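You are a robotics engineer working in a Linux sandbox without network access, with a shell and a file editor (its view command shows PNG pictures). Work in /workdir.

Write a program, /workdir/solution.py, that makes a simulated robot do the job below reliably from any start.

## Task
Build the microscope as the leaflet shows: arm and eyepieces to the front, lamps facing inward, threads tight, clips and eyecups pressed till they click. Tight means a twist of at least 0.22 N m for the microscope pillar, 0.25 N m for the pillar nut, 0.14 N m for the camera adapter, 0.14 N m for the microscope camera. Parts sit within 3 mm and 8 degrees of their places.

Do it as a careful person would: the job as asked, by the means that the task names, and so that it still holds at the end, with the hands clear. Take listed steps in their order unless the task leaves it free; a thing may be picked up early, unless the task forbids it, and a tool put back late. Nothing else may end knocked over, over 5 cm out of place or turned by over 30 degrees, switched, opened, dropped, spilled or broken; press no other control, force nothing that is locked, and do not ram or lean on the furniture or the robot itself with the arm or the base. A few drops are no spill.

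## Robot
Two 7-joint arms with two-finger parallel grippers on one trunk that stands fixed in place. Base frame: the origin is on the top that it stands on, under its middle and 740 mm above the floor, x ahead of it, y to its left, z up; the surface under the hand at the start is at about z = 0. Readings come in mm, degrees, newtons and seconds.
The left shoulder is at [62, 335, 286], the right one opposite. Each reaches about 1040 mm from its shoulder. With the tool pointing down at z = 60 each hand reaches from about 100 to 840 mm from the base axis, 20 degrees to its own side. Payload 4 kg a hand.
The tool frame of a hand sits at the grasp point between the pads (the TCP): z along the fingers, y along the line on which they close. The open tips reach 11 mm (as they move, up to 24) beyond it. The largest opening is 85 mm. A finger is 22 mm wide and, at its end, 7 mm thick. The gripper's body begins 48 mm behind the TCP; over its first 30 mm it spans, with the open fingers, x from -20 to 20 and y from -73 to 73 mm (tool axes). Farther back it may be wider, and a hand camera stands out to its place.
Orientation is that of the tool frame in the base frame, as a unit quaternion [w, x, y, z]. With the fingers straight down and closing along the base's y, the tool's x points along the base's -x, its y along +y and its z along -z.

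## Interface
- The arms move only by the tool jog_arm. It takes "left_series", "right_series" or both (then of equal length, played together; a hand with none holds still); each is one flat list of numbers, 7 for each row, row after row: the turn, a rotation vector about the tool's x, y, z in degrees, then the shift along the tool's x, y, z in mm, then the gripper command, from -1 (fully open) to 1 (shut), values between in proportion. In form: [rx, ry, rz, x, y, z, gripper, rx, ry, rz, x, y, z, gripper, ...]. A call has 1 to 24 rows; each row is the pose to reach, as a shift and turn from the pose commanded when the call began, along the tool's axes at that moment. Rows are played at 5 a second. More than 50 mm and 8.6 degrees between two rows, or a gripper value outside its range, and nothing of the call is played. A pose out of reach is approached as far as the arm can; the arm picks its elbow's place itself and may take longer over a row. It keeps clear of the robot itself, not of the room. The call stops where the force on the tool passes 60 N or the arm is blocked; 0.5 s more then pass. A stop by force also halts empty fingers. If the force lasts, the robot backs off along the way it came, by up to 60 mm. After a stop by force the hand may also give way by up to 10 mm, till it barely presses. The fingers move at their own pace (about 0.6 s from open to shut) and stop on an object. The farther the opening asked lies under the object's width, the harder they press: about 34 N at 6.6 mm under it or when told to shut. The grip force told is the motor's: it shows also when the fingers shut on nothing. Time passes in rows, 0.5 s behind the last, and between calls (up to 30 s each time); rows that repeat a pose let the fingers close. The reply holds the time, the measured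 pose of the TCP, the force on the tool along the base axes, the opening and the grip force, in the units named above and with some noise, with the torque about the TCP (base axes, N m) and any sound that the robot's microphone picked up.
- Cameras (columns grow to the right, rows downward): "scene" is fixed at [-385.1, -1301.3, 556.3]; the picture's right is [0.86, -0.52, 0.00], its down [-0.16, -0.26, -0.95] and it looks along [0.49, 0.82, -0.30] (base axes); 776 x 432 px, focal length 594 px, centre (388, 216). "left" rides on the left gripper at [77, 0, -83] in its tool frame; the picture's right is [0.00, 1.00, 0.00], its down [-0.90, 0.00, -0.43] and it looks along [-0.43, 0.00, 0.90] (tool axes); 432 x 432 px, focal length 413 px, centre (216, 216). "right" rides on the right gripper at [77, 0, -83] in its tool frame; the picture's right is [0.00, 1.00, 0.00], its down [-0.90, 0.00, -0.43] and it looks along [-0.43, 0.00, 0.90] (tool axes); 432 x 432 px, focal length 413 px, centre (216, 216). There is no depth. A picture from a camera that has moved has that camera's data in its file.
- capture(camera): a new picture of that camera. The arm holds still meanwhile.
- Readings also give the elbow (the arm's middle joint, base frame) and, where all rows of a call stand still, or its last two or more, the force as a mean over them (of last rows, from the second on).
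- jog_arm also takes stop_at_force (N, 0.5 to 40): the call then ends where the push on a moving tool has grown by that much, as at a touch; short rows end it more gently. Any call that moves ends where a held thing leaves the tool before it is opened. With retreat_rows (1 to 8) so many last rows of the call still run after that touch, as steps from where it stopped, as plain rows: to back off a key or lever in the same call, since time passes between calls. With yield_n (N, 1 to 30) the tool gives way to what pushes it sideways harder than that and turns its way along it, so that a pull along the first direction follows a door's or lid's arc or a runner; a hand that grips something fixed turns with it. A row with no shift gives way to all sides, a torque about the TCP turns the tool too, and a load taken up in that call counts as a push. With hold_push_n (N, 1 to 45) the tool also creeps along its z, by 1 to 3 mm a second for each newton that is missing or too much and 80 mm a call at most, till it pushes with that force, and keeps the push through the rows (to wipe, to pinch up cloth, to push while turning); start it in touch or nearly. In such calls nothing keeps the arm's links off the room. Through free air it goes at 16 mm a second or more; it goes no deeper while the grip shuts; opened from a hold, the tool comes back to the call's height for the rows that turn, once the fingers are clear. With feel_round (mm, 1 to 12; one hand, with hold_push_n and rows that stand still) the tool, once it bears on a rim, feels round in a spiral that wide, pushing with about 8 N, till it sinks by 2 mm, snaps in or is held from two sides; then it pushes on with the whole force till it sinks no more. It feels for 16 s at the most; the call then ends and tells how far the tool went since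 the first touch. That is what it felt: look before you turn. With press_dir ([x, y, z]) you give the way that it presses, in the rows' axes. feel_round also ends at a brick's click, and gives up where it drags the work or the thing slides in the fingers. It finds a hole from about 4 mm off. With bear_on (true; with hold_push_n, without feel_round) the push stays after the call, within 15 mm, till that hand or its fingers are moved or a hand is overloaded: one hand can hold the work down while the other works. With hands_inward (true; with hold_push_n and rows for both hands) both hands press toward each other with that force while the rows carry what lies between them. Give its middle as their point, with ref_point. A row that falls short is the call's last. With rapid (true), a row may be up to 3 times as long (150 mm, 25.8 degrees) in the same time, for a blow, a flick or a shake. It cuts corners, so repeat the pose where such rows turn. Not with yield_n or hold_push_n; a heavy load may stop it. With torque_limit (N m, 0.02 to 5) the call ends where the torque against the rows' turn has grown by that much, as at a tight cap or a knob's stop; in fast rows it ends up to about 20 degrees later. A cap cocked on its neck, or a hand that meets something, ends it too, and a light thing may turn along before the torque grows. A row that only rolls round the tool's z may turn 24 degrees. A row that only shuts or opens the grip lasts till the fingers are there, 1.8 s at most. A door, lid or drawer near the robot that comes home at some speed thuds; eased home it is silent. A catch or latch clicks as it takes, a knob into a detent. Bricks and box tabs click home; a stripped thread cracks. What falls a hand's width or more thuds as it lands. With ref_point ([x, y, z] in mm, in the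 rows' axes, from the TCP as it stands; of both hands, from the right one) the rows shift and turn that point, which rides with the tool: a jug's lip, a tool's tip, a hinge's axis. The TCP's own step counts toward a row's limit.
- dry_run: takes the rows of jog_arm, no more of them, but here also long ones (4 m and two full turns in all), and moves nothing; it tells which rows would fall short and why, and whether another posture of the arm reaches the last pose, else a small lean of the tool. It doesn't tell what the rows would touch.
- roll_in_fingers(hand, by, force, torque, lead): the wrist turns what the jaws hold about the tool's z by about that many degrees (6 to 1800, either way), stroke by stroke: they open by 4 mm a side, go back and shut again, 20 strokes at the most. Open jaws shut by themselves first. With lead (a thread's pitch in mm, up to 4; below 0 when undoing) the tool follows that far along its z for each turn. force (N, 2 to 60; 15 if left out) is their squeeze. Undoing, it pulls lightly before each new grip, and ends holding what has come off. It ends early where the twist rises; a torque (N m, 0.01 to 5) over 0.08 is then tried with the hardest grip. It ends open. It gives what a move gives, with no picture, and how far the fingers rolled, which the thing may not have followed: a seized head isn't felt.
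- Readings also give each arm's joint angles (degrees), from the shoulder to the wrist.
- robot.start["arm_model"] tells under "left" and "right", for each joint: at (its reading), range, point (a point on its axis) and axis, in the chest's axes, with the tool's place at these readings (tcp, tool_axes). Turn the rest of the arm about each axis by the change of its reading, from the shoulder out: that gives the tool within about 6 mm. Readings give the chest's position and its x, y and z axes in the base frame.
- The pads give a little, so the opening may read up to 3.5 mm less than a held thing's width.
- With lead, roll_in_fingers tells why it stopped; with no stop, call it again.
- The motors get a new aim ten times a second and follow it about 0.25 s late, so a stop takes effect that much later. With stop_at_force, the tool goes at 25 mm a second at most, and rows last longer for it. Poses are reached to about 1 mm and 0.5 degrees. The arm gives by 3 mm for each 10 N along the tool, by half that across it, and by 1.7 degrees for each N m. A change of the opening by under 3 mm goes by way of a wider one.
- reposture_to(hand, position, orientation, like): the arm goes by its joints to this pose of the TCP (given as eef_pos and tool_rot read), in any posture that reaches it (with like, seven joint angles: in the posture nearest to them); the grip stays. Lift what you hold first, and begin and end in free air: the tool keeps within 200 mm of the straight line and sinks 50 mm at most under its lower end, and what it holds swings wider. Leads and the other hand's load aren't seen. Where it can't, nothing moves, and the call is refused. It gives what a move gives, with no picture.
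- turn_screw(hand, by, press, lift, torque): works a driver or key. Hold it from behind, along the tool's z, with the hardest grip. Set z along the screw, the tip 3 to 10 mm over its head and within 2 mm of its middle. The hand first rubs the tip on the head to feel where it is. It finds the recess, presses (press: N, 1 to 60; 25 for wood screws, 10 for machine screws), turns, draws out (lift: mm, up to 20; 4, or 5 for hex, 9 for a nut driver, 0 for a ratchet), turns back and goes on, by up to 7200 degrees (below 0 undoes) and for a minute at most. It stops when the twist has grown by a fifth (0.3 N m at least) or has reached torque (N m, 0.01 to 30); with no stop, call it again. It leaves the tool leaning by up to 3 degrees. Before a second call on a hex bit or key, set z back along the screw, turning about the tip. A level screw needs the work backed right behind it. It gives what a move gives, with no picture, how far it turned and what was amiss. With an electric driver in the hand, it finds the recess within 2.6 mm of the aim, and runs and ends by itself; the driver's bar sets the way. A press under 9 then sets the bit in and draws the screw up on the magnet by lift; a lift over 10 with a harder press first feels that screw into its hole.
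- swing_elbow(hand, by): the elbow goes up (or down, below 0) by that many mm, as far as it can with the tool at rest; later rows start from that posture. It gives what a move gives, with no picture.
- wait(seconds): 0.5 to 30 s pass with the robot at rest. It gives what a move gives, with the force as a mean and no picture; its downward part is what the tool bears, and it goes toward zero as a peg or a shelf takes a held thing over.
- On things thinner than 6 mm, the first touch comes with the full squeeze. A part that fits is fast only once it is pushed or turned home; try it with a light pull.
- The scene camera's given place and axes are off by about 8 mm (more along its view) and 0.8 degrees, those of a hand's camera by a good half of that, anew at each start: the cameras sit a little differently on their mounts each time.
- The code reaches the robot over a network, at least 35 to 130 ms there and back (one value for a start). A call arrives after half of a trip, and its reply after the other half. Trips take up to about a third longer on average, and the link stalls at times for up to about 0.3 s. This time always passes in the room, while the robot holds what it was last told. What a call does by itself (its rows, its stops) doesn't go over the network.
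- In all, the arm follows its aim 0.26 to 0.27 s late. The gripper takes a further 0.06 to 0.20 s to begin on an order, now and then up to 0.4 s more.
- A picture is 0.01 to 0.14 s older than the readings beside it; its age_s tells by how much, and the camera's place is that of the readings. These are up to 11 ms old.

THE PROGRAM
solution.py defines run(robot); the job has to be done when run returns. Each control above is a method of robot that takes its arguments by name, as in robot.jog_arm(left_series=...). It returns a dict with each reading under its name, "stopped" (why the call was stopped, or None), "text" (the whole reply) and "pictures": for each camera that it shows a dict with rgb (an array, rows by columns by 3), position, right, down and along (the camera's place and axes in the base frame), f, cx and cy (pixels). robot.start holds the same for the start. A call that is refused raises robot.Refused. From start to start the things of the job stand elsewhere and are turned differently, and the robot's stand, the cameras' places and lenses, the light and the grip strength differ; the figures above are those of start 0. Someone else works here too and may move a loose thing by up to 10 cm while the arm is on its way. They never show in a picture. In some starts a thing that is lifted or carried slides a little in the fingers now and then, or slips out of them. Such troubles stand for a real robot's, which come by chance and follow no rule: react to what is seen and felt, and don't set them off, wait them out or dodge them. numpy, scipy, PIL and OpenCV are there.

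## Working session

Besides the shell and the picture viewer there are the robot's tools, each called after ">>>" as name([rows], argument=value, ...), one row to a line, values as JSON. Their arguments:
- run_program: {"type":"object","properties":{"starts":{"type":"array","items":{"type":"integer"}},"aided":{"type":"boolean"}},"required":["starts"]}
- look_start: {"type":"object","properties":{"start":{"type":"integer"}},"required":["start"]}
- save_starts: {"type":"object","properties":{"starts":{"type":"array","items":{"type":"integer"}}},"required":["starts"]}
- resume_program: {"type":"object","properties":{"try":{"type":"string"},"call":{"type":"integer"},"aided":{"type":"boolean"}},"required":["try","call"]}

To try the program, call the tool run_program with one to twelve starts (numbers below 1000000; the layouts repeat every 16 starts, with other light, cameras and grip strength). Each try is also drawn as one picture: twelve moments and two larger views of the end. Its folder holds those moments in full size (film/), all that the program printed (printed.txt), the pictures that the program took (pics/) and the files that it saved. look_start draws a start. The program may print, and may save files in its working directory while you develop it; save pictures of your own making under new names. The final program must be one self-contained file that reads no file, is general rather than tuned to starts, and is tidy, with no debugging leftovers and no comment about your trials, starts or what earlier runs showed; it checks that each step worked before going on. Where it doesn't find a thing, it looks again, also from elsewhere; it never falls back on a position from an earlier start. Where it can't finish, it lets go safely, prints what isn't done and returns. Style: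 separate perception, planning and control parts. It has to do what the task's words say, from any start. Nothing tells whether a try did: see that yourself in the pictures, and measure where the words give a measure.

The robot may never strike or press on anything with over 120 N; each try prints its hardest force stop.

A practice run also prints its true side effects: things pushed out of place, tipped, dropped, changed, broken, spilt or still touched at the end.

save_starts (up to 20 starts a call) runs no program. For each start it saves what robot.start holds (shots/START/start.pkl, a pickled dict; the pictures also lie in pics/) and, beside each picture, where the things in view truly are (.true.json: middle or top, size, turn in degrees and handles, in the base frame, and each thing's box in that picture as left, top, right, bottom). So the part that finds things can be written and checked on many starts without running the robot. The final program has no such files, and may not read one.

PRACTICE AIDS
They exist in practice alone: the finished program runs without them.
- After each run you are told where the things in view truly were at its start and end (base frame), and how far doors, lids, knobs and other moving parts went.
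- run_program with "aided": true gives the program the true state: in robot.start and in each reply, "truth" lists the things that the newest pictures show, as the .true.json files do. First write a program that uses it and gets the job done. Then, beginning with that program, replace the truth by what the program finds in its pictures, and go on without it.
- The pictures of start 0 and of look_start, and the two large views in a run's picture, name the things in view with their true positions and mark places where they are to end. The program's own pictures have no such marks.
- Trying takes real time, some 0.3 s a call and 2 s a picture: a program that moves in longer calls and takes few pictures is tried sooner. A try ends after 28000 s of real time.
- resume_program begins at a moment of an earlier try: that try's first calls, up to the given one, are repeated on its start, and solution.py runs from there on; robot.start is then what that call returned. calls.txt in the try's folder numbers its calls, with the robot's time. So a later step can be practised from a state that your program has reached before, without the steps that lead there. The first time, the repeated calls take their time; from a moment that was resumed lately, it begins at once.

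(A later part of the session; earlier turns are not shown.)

```bash
cd /workdir; cat src/64_fitter.py
```

```text
@dataclass
class Hold:
    """A part in a hand: the grasp, the part's pose in the tool frame, and how the hand's camera shows it."""
    hand: Hand
    part: Part
    grasp: Grasp
    opening: float
    load: np.ndarray
    imprint: Imprint = None
    target: Station = None      # where the part is to go, as long as it isn't in its guide

    @property
    def body(self):
        return Body(self.part.mesh, self.hand.pose @ self.load)

    @property
    def empty(self):
        return self.hand.width < 2.5

    @property
    def present_grasp(self):
        grasp = copy.copy(self.grasp)
        grasp.pose = inverse(self.load)
        return grasp

    def tool_for(self, pose):
        return pose @ inverse(self.load)

    def height_over(self, goal):
        return (inverse(goal) @ self.body.pose)[2, 3]


class Carrier:
    """Takes parts, carries them and puts them down."""

    SLOW, BRISK = 1.2, 5.0      # mm for each row, where a touch is and isn't expected

    def __init__(self, crew):
        self.crew, self.desk, self.planner = crew, crew.desk, crew.planner
        self.hold = self.last_view = None
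        self.tare = np.zeros(3)

    def failing_berth(self, transfer):
        """The berth of a transfer to which there is no route that the arm can follow, if there is one."""
        hand, start, end = self.crew.hands[transfer.side], transfer.start, transfer.end
        self.crew.park(self.crew.other(hand))
        part, poses = start.station.part, []
        loaded = np.vstack([hand_boxes(start.grasp.grip.width), load_box(part.mesh, inverse(start.grasp.pose))])
        legs = [(start, hand.pose, start.tool @ shift(z=-STAND_OFF), hand_boxes(85), ()),
                (end, shift(*start.station.way) @ start.tool, shift(*end.station.way) @ end.tool, loaded, [part], True)]
        for berth, *leg in legs[:1 if start.station is end.station else 2]:
            route = self.crew.route(hand, *leg)
            poses += [*spaced(route, 10), berth.tool] if route else []
            if not route or not hand.reaches(poses):
                log('not reached', transfer.side, berth is start, berth.grasp.tilt, berth.grasp.azimuth, route and hand.robot.last_text)  #DEV
                return berth
        return None

    def workable(self, plan, rooms):
        """The best transfer of a plan that the arm can follow, or None."""
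        for _ in range(10):
            transfer = plan(rooms)
            failing = transfer and self.failing_berth(transfer)
            if not failing:
                log_plan(transfer)  #DEV
                return transfer
            self.planner.shunned.append((transfer.side, failing.tool, np.inf))
        return None

    def choose(self, plan, part):
        """A transfer by a plan for a part, or None.  Loose parts that are in the way are moved first."""
        for _ in range(3):
            transfer = self.workable(plan, self.crew.rooms([part]))
            if transfer or not self.make_room(plan, part):
                break
        for slack in (0.0, 1.0, 2.0):
            transfer = transfer or self.workable(plan, self.crew.rooms([part], clutter=False, slack=slack))
        return transfer

    def make_room(self, plan, part):
        """Moves a loose part that hinders a plan to a free place; returns whether it could."""
        others = [other for other in self.desk.loose() if other is not part]
        ideal = plan(self.crew.rooms([part, *others]))
        if ideal is None:
            return False
        berths = ideal.start, ideal.end
        gaps = {other: min(berth.distance_from(other) for berth in berths) for other in others}
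        for other in sorted((other for other in others if gaps[other] < 8), key=gaps.get):
            stops = self.crew.stops(other, other.middle, [apply(berth.tool, [0, 0, z]) for berth in berths for z in (0, -150)])
            transfer = self.workable(partial(self.planner.transfer, other.kind, station_of(other), [], stops),
                                     self.crew.rooms([other]))
            if transfer:
                self.take(transfer)
                self.put_down(transfer.goal)
                return True
        return False

    def plan_for(self, part, guides):
        """The plan that brings a part to the first of some guides.  The others may serve as stops."""
        between_both = [330, np.clip((part.middle[1] + guides[0].pose[1, 3]) / 2, -250, 100)]
        stops = self.crew.stops(part, between_both) + guides[1:]
        return partial(self.planner.transfer, part.kind, station_of(part), stops, guides[:1])

    def easiest(self, kind, guides):
        """The loose part of a kind that is brought to its guide most easily."""
        def effort(part):
            transfer = self.plan_for(part, guides)(self.crew.rooms([part]))
            return transfer.cost if transfer else np.inf

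        parts = [part for part in self.desk.loose() if part.kind == kind]
        if not parts:
            raise Trouble(f'the {kind} is not to be seen')
        return min(parts, key=effort) if len(parts) > 1 else parts[0]

    def fetch(self, kind, guides):
        """Takes a loose part of a kind so that it can be brought to one of the guides; returns that transfer."""
        part = self.easiest(kind, guides)
        for _ in range(5):
            if part.lean > 8 or part.quality < Desk.LIKELY:
                part = self.crew.inspect(part)
            transfer = self.choose(self.plan_for(part, guides), part)
            if transfer is None:
                part.quality = 0
                raise Trouble(f'no hand can bring the {kind} to its place')
            self.take(transfer)
            if transfer.end.station in guides:
                self.hold.opening = transfer.end.opening
                return transfer
            self.put_down(transfer.goal)
        raise Trouble(f'the {kind} could not be handed on')

    def approach(self, transfer):
        """Brings the open hand before the part that it is to take; returns a view from there."""
        hand = self.crew.hands[transfer.side]
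        hand.aim_fingers(85)
        self.crew.travel(hand, transfer.start.tool @ shift(z=-STAND_OFF))
        return hand.look()

    def take(self, transfer):
        """Looks at a part once more, grips it and lifts it."""
        station, part = transfer.start.station, transfer.start.station.part
        view = self.approach(transfer)
        self.desk.review([view], part)
        log('seen', part.kind, to_twist(inverse(station.pose) @ part.pose), part.quality, keep=(part, view))  #DEV
        if self.desk.lost or gap(station.pose, part.pose)[0] > 5:
            raise Trouble('a part has been moved')
        self.grip(transfer)
        self.note_load()
        self.hold.target = Station(transfer.goal, transfer.end.station.way, transfer.end.station.floor)
        if self.hold.hand.slide(station.way, self.BRISK, stop_at_force=WEIGHTS[part.kind] + 7) and not self.hold.empty:
            self.desk.held = None
            raise Trouble(f'the {part.kind} did not come up freely')
        self.require_hold()

    def grip(self, transfer):
        """Comes in from the stand-off, ready to stop at a touch, and shuts the fingers on the part."""
        hand, grasp, part = self.crew.hands[transfer.side], transfer.start.grasp, transfer.start.station.part
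        tool = part.pose @ grasp.pose
        before = tool @ shift(z=max(apply(inverse(grasp.pose), part.mesh.cloud)[:, 2].min(), -40) - 29)
        hand.aim_fingers(transfer.start.opening)
        self.hold = Hold(hand, part, grasp, transfer.start.opening, inverse(grasp.pose))
        hand.glide(before, 20)
        hand.settle(before, 0.8)
        self.tare = hand.read('mean force')
        if not hand.glide(tool, self.BRISK, stop_at_force=6):
            hand.settle(tool)
        elif gap(hand.pose, tool)[0] > 3:
            raise Trouble(f'the fingers met something on the way to the {part.kind}')
        self.ease_off(1.5)
        hand.set_opening(0)
        log('grip', hand.width, hand.read('finger_force'), hand.read('mean force'), to_twist(inverse(tool) @ hand.pose))  #DEV
        if abs(hand.width - grasp.grip.width) > 4:
            raise Trouble(f'the fingers missed the {part.kind}')
        centred = to_twist(inverse(hand.pose) @ tool) * [1, 0, 1, 0, 1, 0]
        self.hold.load = from_twist(centred) @ inverse(grasp.pose)

    def note_load(self):
        """Notes that the gripped part goes with the hand from now on, and how it shows there."""
        hold = self.hold
        view = hold.hand.look()
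        self.desk.held = hold.part
        hold.imprint = Imprint(hold.body, view, hold.hand.pose, hold.grasp.contact, near(self.desk.things(), hold.part, 50))
        log('in hand', to_twist(inverse(hold.load) @ hold.imprint.load), hold.imprint.support, keep=(Body(hold.part.mesh, hold.hand.pose @ hold.imprint.load), view))  #DEV

    def require_hold(self):
        if self.hold.empty:
            raise Trouble(f'the {self.hold.part.kind} has slipped out of the fingers')

    def check_hold(self):
        """Looks whether the part has slid in the fingers, and notes its new place there; returns the view."""
        hold = self.hold
        view, tool, before = hold.hand.look(), hold.hand.pose, hold.imprint
        self.require_hold()
        others = near(self.desk.things(), hold.body, 50)
        share = before.share(view, tool, others)
        log('hold', share, hold.hand.width, keep=(hold.body, view))  #DEV
        if share < 0.3:
            hold.imprint = before.after_slide(view, tool, others)
            distance, angle = gap(*(imprint.load @ shift(*hold.grasp.contact) for imprint in (before, hold.imprint)))
            hold.load = hold.imprint.load @ inverse(before.load) @ hold.load
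            log('slid', to_twist(inverse(before.load) @ hold.imprint.load), before.support, hold.imprint.support, keep=(hold.body, view))  #DEV
            print(f'The {hold.part.kind} has slid in the fingers by {distance:.0f} mm and {angle:.0f} degrees.')
            hindered = angle > 4 and hold.target and not self.berth_at([hold.target])
            if hindered or hold.imprint.support < min(0.42, 0.85 * before.support):
                raise Trouble(f'the {hold.part.kind} sits badly in the fingers')
        view.own_parts.append(hold.body)
        return view

    def berth_at(self, stations):
        """The best berth at one of some stations for the held part as it sits in the fingers, or None."""
        hold = self.hold
        plan = partial(self.planner.delivery, hold.part.kind, hold.hand.side, hold.present_grasp, stations)
        return plan(self.crew.rooms()) or plan(self.crew.rooms(clutter=False, slack=1.0))

    def carry(self, pose):
        """Brings the held part to a pose, and returns a view from there."""
        hold = self.hold
        inject_drop(self, pose)  #DEV
        self.crew.travel(hold.hand, hold.tool_for(pose), load_box(hold.part.mesh, hold.load))
        return self.check_hold()

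    def hover(self, pose):
        """Brings the held part exactly to a pose nearby; returns whether it got there without a touch."""
        hand, tool = self.hold.hand, self.hold.tool_for(pose)
        free = not hand.glide(tool, self.BRISK, stop_at_force=5)
        if free:
            hand.settle(tool)
            self.tare = hand.read('mean force')
        self.require_hold()
        return free

    def ease_off(self, push):
        """Draws back along the fingers as far as they press harder than a push."""
        hand = self.hold.hand
        excess = (hand.rest() - self.tare) @ -hand.pose[:3, 2] - push
        if excess > 0.7:
            hand.glide(hand.pose @ shift(z=-0.3 * excess))

    def let_go(self):
        """Eases off, opens the fingers, draws back and takes a view from there."""
        hand = self.hold.hand
        self.ease_off(WEIGHTS[self.hold.part.kind] + 1.5)
        hand.set_opening(max(self.hold.opening, hand.width))
        self.hold = self.desk.held = None
        hand.glide(hand.pose @ shift(z=-STAND_OFF), 20)
        hand.set_opening(85)
        self.last_view = hand.look()

    def put_down(self, pose):
        """Lays the held part on the desk."""
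        hold = self.hold
        self.carry(shift(z=35) @ pose)
        if self.hover(shift(z=5) @ pose):
            hold.hand.slide(-12 * UP, self.SLOW, stop_at_force=2.5)
        hold.part.pose, hold.opening = pose, hold.grasp.opening()
        self.let_go()
        if hold.part.plumb:
            self.desk.review([self.last_view], hold.part)
        if hold.part not in self.desk.parts:
            raise Trouble(f'the {hold.part.kind} has not stayed where it was put')

    def set_aside(self):
        """Lets the held part down on a free place till it touches, however it may sit in the fingers."""
        hold, hand = self.hold, self.hold.hand
        hand.slide(25 * unit(UP - hand.pose[:3, 2]), self.BRISK, stop_at_force=10)
        berth = self.berth_at(self.crew.stops(hold.part, hold.body.middle, held=True))
        if berth is None:
            hold.load = inverse(hold.grasp.pose)
            berth = self.berth_at([station_of(hold.part)])
        if berth is None:
            raise Trouble(f'there is no free place for the {hold.part.kind}')
        try:
            self.crew.travel(hand, shift(z=30) @ berth.tool, load_box(hold.part.mesh, hold.load) + [-10, 10])
        except Trouble:
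            self.planner.shunned.append((hand.side, berth.tool, np.inf))
            raise
        self.tare = hand.rest()
        hand.slide(-38 * UP, 2 * self.SLOW, stop_at_force=3)
        hold.part.pose, hold.opening = hold.body.pose, berth.opening
        self.desk.forget(hold.part)
        self.let_go()

    def free_hand(self):
        """Ends a hold that a trouble has left.  A part that was carried has to be found anew."""
        hold = self.hold
        if hold is None:
            return
        hold.hand.rest()
        if self.desk.held is None:
            self.planner.shunned.append((hold.hand.side, hold.part.pose @ hold.grasp.pose, 1.5))
            hold.part.quality = 0
            self.let_go()
        elif hold.empty or hold.target is None:
            hold.part.pose = hold.body.pose
            self.desk.forget(hold.part)
            self.let_go()
        else:
            self.set_aside()


def spaced(poses, count):
    return [poses[i] for i in np.unique(np.linspace(0, len(poses) - 1, count).astype(int))]


def ring(radius, count):
    return [(radius * np.cos(angle), radius * np.sin(angle)) for angle in np.arange(count) * 2 * np.pi / count]


class Fitter(Carrier):
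    """Sets parts in their places: by feel, with a click, or on a thread."""

    LAST_STROKE = 27.0      # degrees that a stage of tightening may take

    # Where to feel for an opening, round by round, with a new look before each round.
    PROBES = [[(0, 0)], [(0, 0), *ring(1.1, 6)], [(0, 0), *ring(2.2, 12)], [(0, 0), *ring(3.3, 16)]]

    @staticmethod
    def gentleness(goal):
        """A push at a slant turns the head, so it has to be lighter."""
        return 1.0 if goal[2, 2] > 0.9 else 0.6

    def lower(self, goal, height, stride):
        """Lowers the held part along the goal's axis to a height over it; returns whether it met something."""
        hold, share = self.hold, self.gentleness(goal)
        met = hold.hand.slide(goal[:3, 2] * (height - hold.height_over(goal)), stride * share, stop_at_force=3.5 * share)
        self.require_hold()
        log('  lower', height, bool(met), to_twist(inverse(goal) @ hold.body.pose))  #DEV
        return bool(met)

    def lift(self, goal, height):
        self.hold.hand.slide(goal[:3, 2] * (height - self.hold.height_over(goal)), self.BRISK, stop_at_force=15)
        self.require_hold()

    def give_way(self, goal):
        """Moves along with what pushes the held part sideways; returns whether there was such a push."""
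        hand, axis = self.hold.hand, goal[:3, 2]
        force = hand.rest() - self.tare
        sideways = force - axis * (force @ axis)
        log('  force', force @ goal[:3, :3], 'at', to_twist(inverse(goal) @ self.hold.body.pose))  #DEV
        if np.linalg.norm(sideways) < 1.8 * self.gentleness(goal):
            return False
        hand.slide(hand.deflection(sideways) + 0.2 * unit(sideways))
        return True

    def enter(self, goal, step, offsets):
        """Feels for the opening at some offsets from the goal's axis; returns whether the held part is in it."""
        hold, highest = self.hold, step.mouth
        if not self.hover(goal @ shift(z=step.depth + 3)) or (step.lead and self.lower(goal, step.mouth + 3, self.BRISK)):
            return False
        for offset in offsets:
            if not self.hover(goal @ shift(*offset, step.mouth + 3)):
                break
            for _ in range(3):
                met = self.lower(goal, max(step.mouth - 5, step.rest - 2.5), self.SLOW)
                highest = max(highest, hold.height_over(goal))
                inside = highest - min(2.5, 0.55 * (step.mouth - step.rest))
                if not met or hold.height_over(goal) < inside:
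                    hold.target = None
                    return True
                hold.hand.press(-goal[:3, 2], 5 * self.gentleness(goal))
                if not self.give_way(goal) and hold.height_over(goal) > inside:
                    break
            self.lift(goal, step.mouth + 3)
        return False

    def seat(self, goal, rest):
        """Lowers the held part down its guide till it bears at a height over the goal."""
        hold, jams = self.hold, 0
        while jams < 9:
            self.give_way(goal)
            height = hold.height_over(goal)
            if height < rest - 6:
                break
            near_seat = height < rest + 6
            if self.lower(goal, *((min(height, rest) - 3, self.SLOW) if near_seat else (max(height - 45, rest + 4), self.BRISK))):
                hold.hand.press(-goal[:3, 2], (4 + jams) * self.gentleness(goal))
                if not self.give_way(goal) and hold.height_over(goal) < rest + 2.5:
                    return
                jams += 1
                if jams % 3 == 2:
                    self.check_hold()
        raise Trouble(f'the {hold.part.kind} does not come to its seat')

    def click(self, goal):
        """Presses the held part ever harder till it clicks.  If nothing is heard, a light pull tells if it is fast."""
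        hand = self.hold.hand
        for force in (4, 6, 8, 10, 12, 15, 18):
            if self.crew.heard_last('snap', 'click'):
                return
            hand.press(-goal[:3, 2], force)
            self.give_way(goal)
        if not self.crew.heard_last('snap', 'click'):
            self.ease_off(0)
            fast = hand.slide(2.5 * goal[:3, 2], 0.4, stop_at_force=2)
            hand.press(-goal[:3, 2], 8)
            if not fast:
                raise Trouble(f'the {self.hold.part.kind} does not click')
            self.crew.sounds.clear()

    def follow_push(self, centre):
        """Shifts the noted centre of a thread toward where the part pushes the hand."""
        hand = self.hold.hand
        centre[:2] += 0.5 * hand.deflection(hand.read('ft_force'))[:2]

    def regrip(self, centre, back):
        """Opens the fingers, turns back about a thread, and grips the part anew where it stands at a centre."""
        hold, hand = self.hold, self.hold.hand
        hold.load, self.tare = inverse(hold.grasp.pose), np.zeros(3)
        place = shift(*centre + hand.deflection(hand.read('ft_force')))
        yaws = heading(hold.body.pose[:3, 0]) + np.linspace(0, back, int(np.ceil(abs(back) / 12)) + 1)
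        poses = [hand.pose, *(place @ turn('z', yaw) @ hold.grasp.pose for yaw in [*yaws, yaws[-1], yaws[-1], yaws[-1]])]
        hand.play(poses, [85 if SYMMETRY[hold.part.kind] else hold.opening] * (len(poses) - 1) + [0])
        self.require_hold()
        log('  regrip', hand.width, hand.read('finger_force'), hand.read('ft_force'), hand.pose[:3, 3] - centre)  #DEV
        self.follow_push(centre)

    def tighten(self, centre, stages):
        """Turns the held part on from stage to stage, each time with a new grip, till a twist isn't reached.
        Returns the last twist that was, or else the twist at which the fingers slipped."""
        hand, reached = self.hold.hand, 0.0
        for torque, push in stages:
            self.give_way(np.eye(4))
            before = heading(hand.pose[:3, 1])
            if push:
                hand.press(-UP, push)
            stopped = hand.twist(centre, min(6 + 150 * (torque - max(reached, 0.1)), self.LAST_STROKE), 1.2,
                                 torque_limit=torque, **({'hold_push_n': push} if push else {}))
            log('  tighten', torque, bool(stopped), wrap(before - heading(hand.pose[:3, 1])), hand.read('torque'), hand.read('ft_force'), hand.pose[:3, 3] - centre, stopped)  #DEV
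            if not stopped:
                return reached or min(hand.torque_about(centre), torque)
            reached = torque
            if torque < stages[-1][0]:
                self.regrip(centre, 0 if SYMMETRY[self.hold.part.kind] else wrap(before - heading(hand.pose[:3, 1])))
        return reached

    def screw(self, goal, thread):
        """Runs the held part down its thread, slowly where that may end, and tightens it; returns the twist reached."""
        hand, centre = self.hold.hand, self.hold.body.pose[:3, 3]
        height = self.hold.height_over(goal)
        turns, height = (thread.turns, thread.start) if height > thread.start - 2.5 else (0, height)
        turned, twists = 0.0, []
        while turned < 360 * (thread.turns + 2.5):
            before, room, free = hand.pose, max(90 - hand.roll, 8), 360 * turns - 70 - turned
            stopped = hand.twist(centre, *((min(room, free), 10) if free > 15 else (room, 3)), torque_limit=0.1,
                                 hold_push_n=thread.push)
            turned += wrap(heading(before[:3, 0]) - heading(hand.pose[:3, 0]) - 90) + 90
            log('  stroke', round(turned), bool(stopped), self.hold.height_over(goal), hand.read('ft_force'), hand.read('torque'), hand.pose[:2, 3] - centre[:2])  #DEV
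            self.follow_push(centre)
            centre[2] = goal[2, 3] + max(height - turned / 360 * thread.start / thread.turns, 0)
            if stopped or hand.roll > 60:
                self.regrip(centre, 90 * round((hand.roll + (0 if stopped else 90)) / 90))
            if stopped:
                twists.append(self.tighten(centre, thread.stages[len(twists) > 0 and thread.stages[0][1] > 0:]))
                if twists[-1] >= thread.stages[0][0] or sum(twist > 0.08 for twist in twists) > 1:
                    return max(twists)
                self.regrip(centre, 90 * round(hand.roll / 90))
                turned += 20
        raise Trouble(f'the {self.hold.part.kind} does not get tight')
```

```bash
cd /workdir; cat src/00_head.py src/20_models.py
```

```text
"""Builds the stereo microscope of the leaflet with a two-armed robot.

The file has five parts: geometry, the models of the parts and of the hand,
perception, planning and control.  The job that ties them together comes last.
Lengths are in mm and angles in degrees; a pose is a 4 x 4 matrix.
"""
import copy
import itertools
import re
from collections import Counter
from dataclasses import dataclass
from functools import cached_property, lru_cache, partial

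import cv2
import numpy as np
from scipy.spatial import ConvexHull, cKDTree
from scipy.spatial.transform import Rotation



# ======================================================================
# Models of the parts and of the hand
# ======================================================================

DARK, WHITE, CHROME, BLUE, RED, BRASS, GREY, WOOD = range(8)
TINTS = np.array([[45, 45, 48], [205, 203, 200], [160, 160, 160], [25, 70, 170],
                  [185, 25, 22], [170, 130, 30], [80, 82, 90], [150, 108, 68]], float)


def tube_mesh(inner, outer, height, material):
    return Mesh([lathe([(inner, 0, material), (outer, 0), (outer, height), (inner, height), (inner, 0)])])


def lamp_sockets():
    profile = [(None, 20, DARK), (0, 20), (0, 42), (4.9, 42), (4.9, 22), (None, 22)]
    return [slab(23, 23, 1.5, profile, shift(-20, 72 * side)) for side in (-1, 1)]


def base_mesh():
    solids = [slab(210, 180, 16, [(None, 0, WHITE), (2.6, 0), (0, 2.6), (0, 15), (1.5, 18.5), (5, 20), (None, 20)]),
              lathe([(4.7, 20, CHROME), (4.7, 33.8), (4, 34.5), (0, 34.5)], shift(75), 20),
              lathe([(34.7, 20, WHITE), (34.7, 22.6), (29.5, 22.6, GREY), (29.5, 20.5), (0, 20.5)], shift(-20), 48)]
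    boss = [(7, 20, CHROME), (7, 27.7), (2.9, 27.7), (2.9, 20), (0, 20)]
    return Mesh([*solids, *lamp_sockets(), *(lathe(boss, shift(26, 22 * side), 20) for side in (-1, 1))])


def clip_mesh():
    return Mesh([lathe([(0, 0, CHROME), (2.4, 0), (2.4, 7.3), (6, 7.3), (6, 18), (5, 19), (0, 19)], sides=20),
                 block((-42, -4), (-3.8, 3.8), (8.5, 9.3), CHROME)])


def lamp_mesh():
    neck = [(0, 0, 44.5), (0, 0, 65.7), (5, 0, 77), (16.5, 0, 79)]
    shade = [(0, 0, DARK), (9, 0), (9, 15), (5, 21), (0, 21)]
    return Mesh([block((-6, 6), (-6, 6), (0, 22), DARK), block((-8, 8), (-8, 8), (22, 44.5), DARK, 1.2),
                 *(rod(a, b, 3.9, CHROME) for a, b in zip(neck, neck[1:])),
                 lathe(shade, shift(30, 0, 65.4) @ turn('y', -43), 24)])


def arm_mesh():
    knob = [(0, 26.3, DARK), (17, 26.3), (17, 43.8), (14, 46.8), (0, 46.8)]
    return Mesh([block((-28, 28), (-25, 25), (0, 60), WHITE, 6),
                 lathe([(11.5, 60.05, WHITE), (11.49, 60.1, GREY), (0, 60.1)]),
                 lathe([(0, -0.1, GREY), (11.49, -0.1, WHITE), (11.5, -0.05)]),
                 block((-40, -28), (-15, 15), (15.5, 55.5), DARK),
                 block((-66, -28), (-19.6, 19.6), (0, 15.3), WHITE),
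                 lathe([(26.5, 0, WHITE), (35, 0), (35, 15.4), (26.5, 15.4), (26.5, 0)], shift(-95), 48),
                 *(lathe(knob, shift(-11, 0, 35.5) @ turn('x', angle)) for angle in (-90, 90))])


def tube_mouth(side):
    """The mouth of one of the head's two eyepiece tubes."""
    return shift(-49, 31 * side, 69.7) @ turn('y', -45)


def head_mesh():
    tube = [(15.5, -50, WHITE), (15.5, -24, DARK), (15.5, 0), (12.1, 0), (12.1, -24), (0, -24)]
    return Mesh([lathe([(0, 0, DARK), (20, 0), (20, 11)]),
                 block((-28, 28), (-47, 47), (11, 51), WHITE, 6, 4),
                 lathe([(16, 51, DARK), (16, 65), (10.8, 65), (10.8, 51.5, GREY), (0, 51.5)], shift(9)),
                 *(lathe(tube, tube_mouth(side)) for side in (-1, 1))])


MESHES = {
    'base': base_mesh(),
    'disc': Mesh([lathe([(0, 0, DARK), (29, 0), (29, 8), (0, 8)], sides=48)]),
    'clip': clip_mesh(),
    'lamp': lamp_mesh(),
    'pillar': Mesh([lathe([(0, 0, CHROME), (20.3, 0), (20.3, 12), (18, 16), (11, 16), (11, 199), (5, 199),
                           (5, 210.3), (4.3, 211), (0, 211)])]),
    'sleeve': tube_mesh(11.5, 17, 104, GREY),
    'arm': arm_mesh(),
    'collar': tube_mesh(12, 19, 20, BLUE),
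    'nut': Mesh([lathe([(0, 12, DARK), (5, 12), (5, 0), (19.7, 0), (19.7, 15.6), (15.3, 20, GREY), (0, 20)])]),
    'zoom': Mesh([lathe([(0, 0, DARK), (22.7, 0), (22.7, 18.5, WHITE), (26, 18.5), (26, 48), (29, 48), (29, 56, DARK),
                         (29.5, 56), (29.5, 76), (29, 76, WHITE), (29, 100), (21, 100), (21, 90), (0, 90)], sides=48)]),
    'head': head_mesh(),
    'relay': Mesh([lathe([(0, 0, BRASS), (10, 0), (10, 26), (7.3, 26, GREY), (0, 26)])]),
    'adapter': Mesh([lathe([(0, 9, DARK), (16.5, 9), (16.5, 0, CHROME), (20, 0), (20, 19), (17, 23), (17, 38),
                            (11.7, 38, DARK), (11.7, 44), (9, 44), (9, 41), (0, 41)])]),
    'camera': Mesh([lathe([(12.3, 8, DARK), (12.3, 0), (16.7, 0), (16.7, 8)]),
                    slab(48, 48, 5, [(None, 8, RED), (0, 8), (0, 44.2), (0.8, 45), (4, 45, GREY), (None, 45)])]),
    'eyepiece': Mesh([lathe([(0, 0, CHROME), (11.2, 0), (11.2, 24.5, DARK), (15, 24.5), (15, 46.6), (12.7, 46.6),
                             (12.7, 52), (9.2, 52, GREY), (0, 52)])]),
    'eyecup': Mesh([lathe([(13, 0, DARK), (16.8, 0), (16.8, 9), (18.5, 17), (17.4, 17), (10.2, 7), (10.2, 5.6),
                           (13, 5.6), (13, 0)])]),
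}

# The base's rounded rim shows no sharp edges, so its exact place is taken from its sockets.
LANDMARKS = MESHES | {'base': Mesh(lamp_sockets())}

# Things that stay where they are.  A rack's frame lies under the first thing that it holds.
SOCKETS, POSTS = (0, 70), ((20, -68), (20, -110))
SOCKET_SOLID = (26, 26, 1, [(0, 3, WOOD), (0, 24), (6.3, 24), (6.3, 3), (None, 3)])
SOCKET = Mesh([slab(*SOCKET_SOLID)])
LAMP_RACK = Mesh([block((-20, 64), (-22.5, 92.5), (0, 3), WOOD, 3), *(slab(*SOCKET_SOLID, shift(y=y)) for y in SOCKETS)])
DISC_RACK = Mesh([block((-32, 32), (-123, 33), (0, 3), WOOD, 3), lathe([(20, 3, WOOD), (20, 12), (0, 12)]),
                  *(lathe([(7.5, 3, WOOD), (7.5, 13.6), (2.8, 13.6), (2.8, 6), (0, 6)], shift(*post), 16) for post in POSTS)])
PEDESTAL = Mesh([lathe([(47, 0, WHITE), (47, 290), (35, 330), (0, 340)], sides=20)])
MAST = Mesh([lathe([(38, 0, GREY), (38, 90), (0, 90)], sides=16), rod((0, 0, 60), (-260, 0, 620), 24, GREY)])


def fingertip_reach(width):
    """How far the fingertips stand out beyond the TCP."""
    return np.interp(width, [0, 15, 42, 65, 85], [23.9, 24.3, 22.3, 17.9, 10.9])


def finger_boxes(width):
    """The bounds (x, y, z) of the links of both fingers in the tool frame."""
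    tip, inner = fingertip_reach(width), width / 2
    links = [(11, inner, inner + 7, tip - 38, tip), (7.5, inner + 7, inner + 14, tip - 45, tip - 7),
             (14, inner, inner + 32, tip - 58, tip - 38), (20, inner / 2, 50 + 0.28 * width, -50, tip - 50)]
    return [((-half, half), sorted((side * near, side * far)), (back, front))
            for half, near, far, back, front in links for side in (-1, 1)]


def hand_boxes(width):
    """The fingers, the gripper's body and the cameras on it."""
    spread = 62 + 0.14 * width
    return np.array(finger_boxes(width) + [
        ((-20, 20), (-spread, spread), (-95, -46)), ((-57, 97), (-23, 23), (-140, -76)),
        ((-38, 38), (-42, 42), (-140, -88)), ((-45, 90), (-46, 46), (-190, -140))])


@dataclass(frozen=True)
class Grip:
    """Where the fingers take a part: across a width, between a floor and a top, in the part's axes or in
    axes turned from them.  Beyond the shoulder's radius their corners may dip under the floor.
    Where the part lies on its side, there is some room under the middle of the grip."""
    width: float
    floor: float
    top: float
    azimuths: tuple = tuple(range(0, 360, 15))
    centre: float = 0.0
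    shoulder: float = 22.0
    turned: tuple = ('x', 0)
    room: float = 0.0


SQUARE, LENGTHWISE, CROSSWISE = (0, 90, 180, 270), (90, 270), (0, 180)
FLIPPED = ('x', 180)

# The first grip is the one to fit a part with; the others serve where it has fallen over or is hemmed in.
GRIPS = {
    'disc': (Grip(58, 3.4, 8), Grip(58, 1.4, 8), Grip(58, -6.6, 0, turned=FLIPPED)),
    'clip': (Grip(12, 10.3, 18, shoulder=4.2), Grip(12, -17.5, -7.3, CROSSWISE, shoulder=6, turned=FLIPPED),
             Grip(12, -4, 6, CROSSWISE, 13, turned=('y', -90))),
    'lamp': (Grip(16, 24.5, 44.5, SQUARE, shoulder=12), Grip(16, 33, 44.5, SQUARE, shoulder=12),
             Grip(11.5, -21, 0, SQUARE, shoulder=9, turned=FLIPPED, room=2),
             Grip(29.4, 50, 64, LENGTHWISE, -42, turned=('y', 47), room=-6.7)),
    'pillar': (Grip(22, 165, 199), Grip(22, 80, 199), Grip(22, 50, 199, room=3)),
    'sleeve': (Grip(34, 72, 104), Grip(34, 45, 104), Grip(34, 25, 104)),
    'arm': (Grip(68, 37, 55, LENGTHWISE, -6), Grip(50, 30, 60, CROSSWISE, 16), Grip(68, 18, 55, LENGTHWISE, -6),
            Grip(50, -30, 0, CROSSWISE, 16, turned=FLIPPED), Grip(39.2, -15, 0, CROSSWISE, -44, turned=FLIPPED),
            Grip(60, -12, 28, LENGTHWISE, -30, turned=('y', 90))),
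    'collar': (Grip(38, 3, 20),),
    'nut': (Grip(39.5, 3, 15.6), Grip(39.5, -15.6, 0, turned=FLIPPED)),
    'zoom': (Grip(58, 77, 100), Grip(58, 52, 100), Grip(52, 25, 47, shoulder=30), Grip(52, -47, -18.5, turned=FLIPPED)),
    'head': (Grip(32, 52.7, 65, centre=9), Grip(56, 18, 47, LENGTHWISE), Grip(56, -44, -15, LENGTHWISE, turned=FLIPPED),
             Grip(40, -10, 0, turned=FLIPPED), Grip(65, -16, 7, LENGTHWISE, 32.5, turned=('y', -90)),
             Grip(65, -2, 20, LENGTHWISE, -32.5, turned=('y', 90))),
    'relay': (Grip(20, 15.5, 26), Grip(20, 3, 26), Grip(20, -23, 0, turned=FLIPPED)),
    'adapter': (Grip(34, 24.5, 38), Grip(40, 2, 19), Grip(40, -19, 0, turned=FLIPPED)),
    'camera': (Grip(48, 20, 44, SQUARE), Grip(48, 10, 44, SQUARE), Grip(48, -40, -8, SQUARE, turned=FLIPPED)),
    'eyepiece': (Grip(30, 27, 46.6), Grip(22.4, -23, 0, turned=FLIPPED)),
    'eyecup': (Grip(35, 2.5, 17), Grip(35, -14.5, 0, turned=FLIPPED)),
}
PILLAR_FOOT = Grip(40.6, 2, 12)

# The sides on which a part lies steadily enough to be put down for a while.
BOTTOM, BACK, FLANKS = (0, 0, -1), (1, 0, 0), ((0, 1, 0), (0, -1, 0))
STEADY_SIDES = {kind: (BOTTOM, BACK) for kind in MESHES} | {
    'lamp': FLANKS, 'clip': (BOTTOM, *FLANKS), 'head': (BOTTOM, BACK, *FLANKS), 'arm': (BOTTOM, BACK, *FLANKS)}

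WEIGHTS = {kind: 0.5 for kind in MESHES} | {'pillar': 4.1, 'arm': 3.7, 'zoom': 3.7, 'head': 3.4, 'camera': 1.2}

# The turn about its own axis after which a part looks the same; 0 for round parts.
SYMMETRY = {kind: 0 for kind in MESHES} | {'base': 360, 'clip': 360, 'lamp': 360, 'arm': 360, 'head': 360, 'camera': 90}


@dataclass(frozen=True)
class Thread:
    """A part rests this high on the start of its thread, and is pushed (N) as it runs down by its turns.
    It needs a twist (N m).  It is tightened stage by stage, each a twist and a push, as far as the fingers can."""
    start: float
    turns: int
    push: float
    needed: float
    stages: tuple


PILLAR_THREAD = Thread(6.4, 4, 4, 0.22, ((0.25, 0), (0.33, 0), (0.43, 0)))
NUT_THREAD = Thread(9, 6, 4, 0.25, ((0.30, 0), (0.40, 0)))

# The head sits loosely on the zoom body, so only a push keeps it from turning along.
PORT_STAGES = ((0.16, 15), (0.19, 18), (0.23, 23))
ADAPTER_THREAD, CAMERA_THREAD = Thread(3, 3, 9, 0.14, PORT_STAGES), Thread(2, 3, 9, 0.14, PORT_STAGES)


@dataclass(frozen=True)
class Step:
    """A step of the leaflet: a part goes in by a depth, to its seat on a part built before.
    It has a lead if the first stretch of that way is a loose fit."""
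    name: str
    kind: str
    onto: str
    seat: np.ndarray
    depth: float
    lead: float = 0.0
    click: bool = False
    thread: Thread = None

    @property
    def mouth(self):
        """The height over its seat at which the part enters the close fit."""
        return self.depth - self.lead

    @property
    def rest(self):
        """The height over its seat at which the part first bears."""
        return self.thread.start if self.thread else 0.0


STEPS = [
    Step('stage disc', 'disc', 'base', shift(-20, 0, 20.5), 2.2),
    *(Step(f'{name} clip', 'clip', 'base', shift(26, 22 * side, 20.4), 7.3, click=True)
      for name, side in (('first', 1), ('second', -1))),
    *(Step(f'{name} lamp', 'lamp', 'base', shift(-20, 72 * side, 20) @ turn('z', -90 * side), 22)
      for name, side in (('first', 1), ('second', -1))),
    Step('pillar', 'pillar', 'base', shift(75, 0, 20), 14.5, thread=PILLAR_THREAD),
    Step('riser sleeve', 'sleeve', 'pillar', shift(z=16), 195, lead=12),
    Step('focus arm', 'arm', 'pillar', shift(z=120), 91, lead=12),
    Step('collar', 'collar', 'pillar', shift(z=180), 31, lead=12),
    Step('pillar nut', 'nut', 'pillar', shift(z=200), 11, thread=NUT_THREAD),
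    Step('zoom body', 'zoom', 'focus arm', shift(-95, 0, 15.4 - 48), 48, lead=18.5),
    Step('viewing head', 'head', 'zoom body', shift(z=89), 11),
    Step('relay lens', 'relay', 'viewing head', shift(9, 0, 51.5), 13.5),
    Step('camera adapter', 'adapter', 'viewing head', shift(9, 0, 57), 8, thread=ADAPTER_THREAD),
    Step('camera', 'camera', 'camera adapter', shift(z=38) @ turn('z', -8), 6, thread=CAMERA_THREAD),
    *(Step(f'{name} eyepiece', 'eyepiece', 'viewing head', tube_mouth(side) @ shift(z=-24.5), 24.5)
      for name, side in (('first', 1), ('second', -1))),
    *(Step(f'{name} eyecup', 'eyecup', f'{name} eyepiece', shift(z=46.6), 5.4, click=True)
      for name in ('first', 'second')),
]
STEP_OF = {step.name: step for step in STEPS}
```

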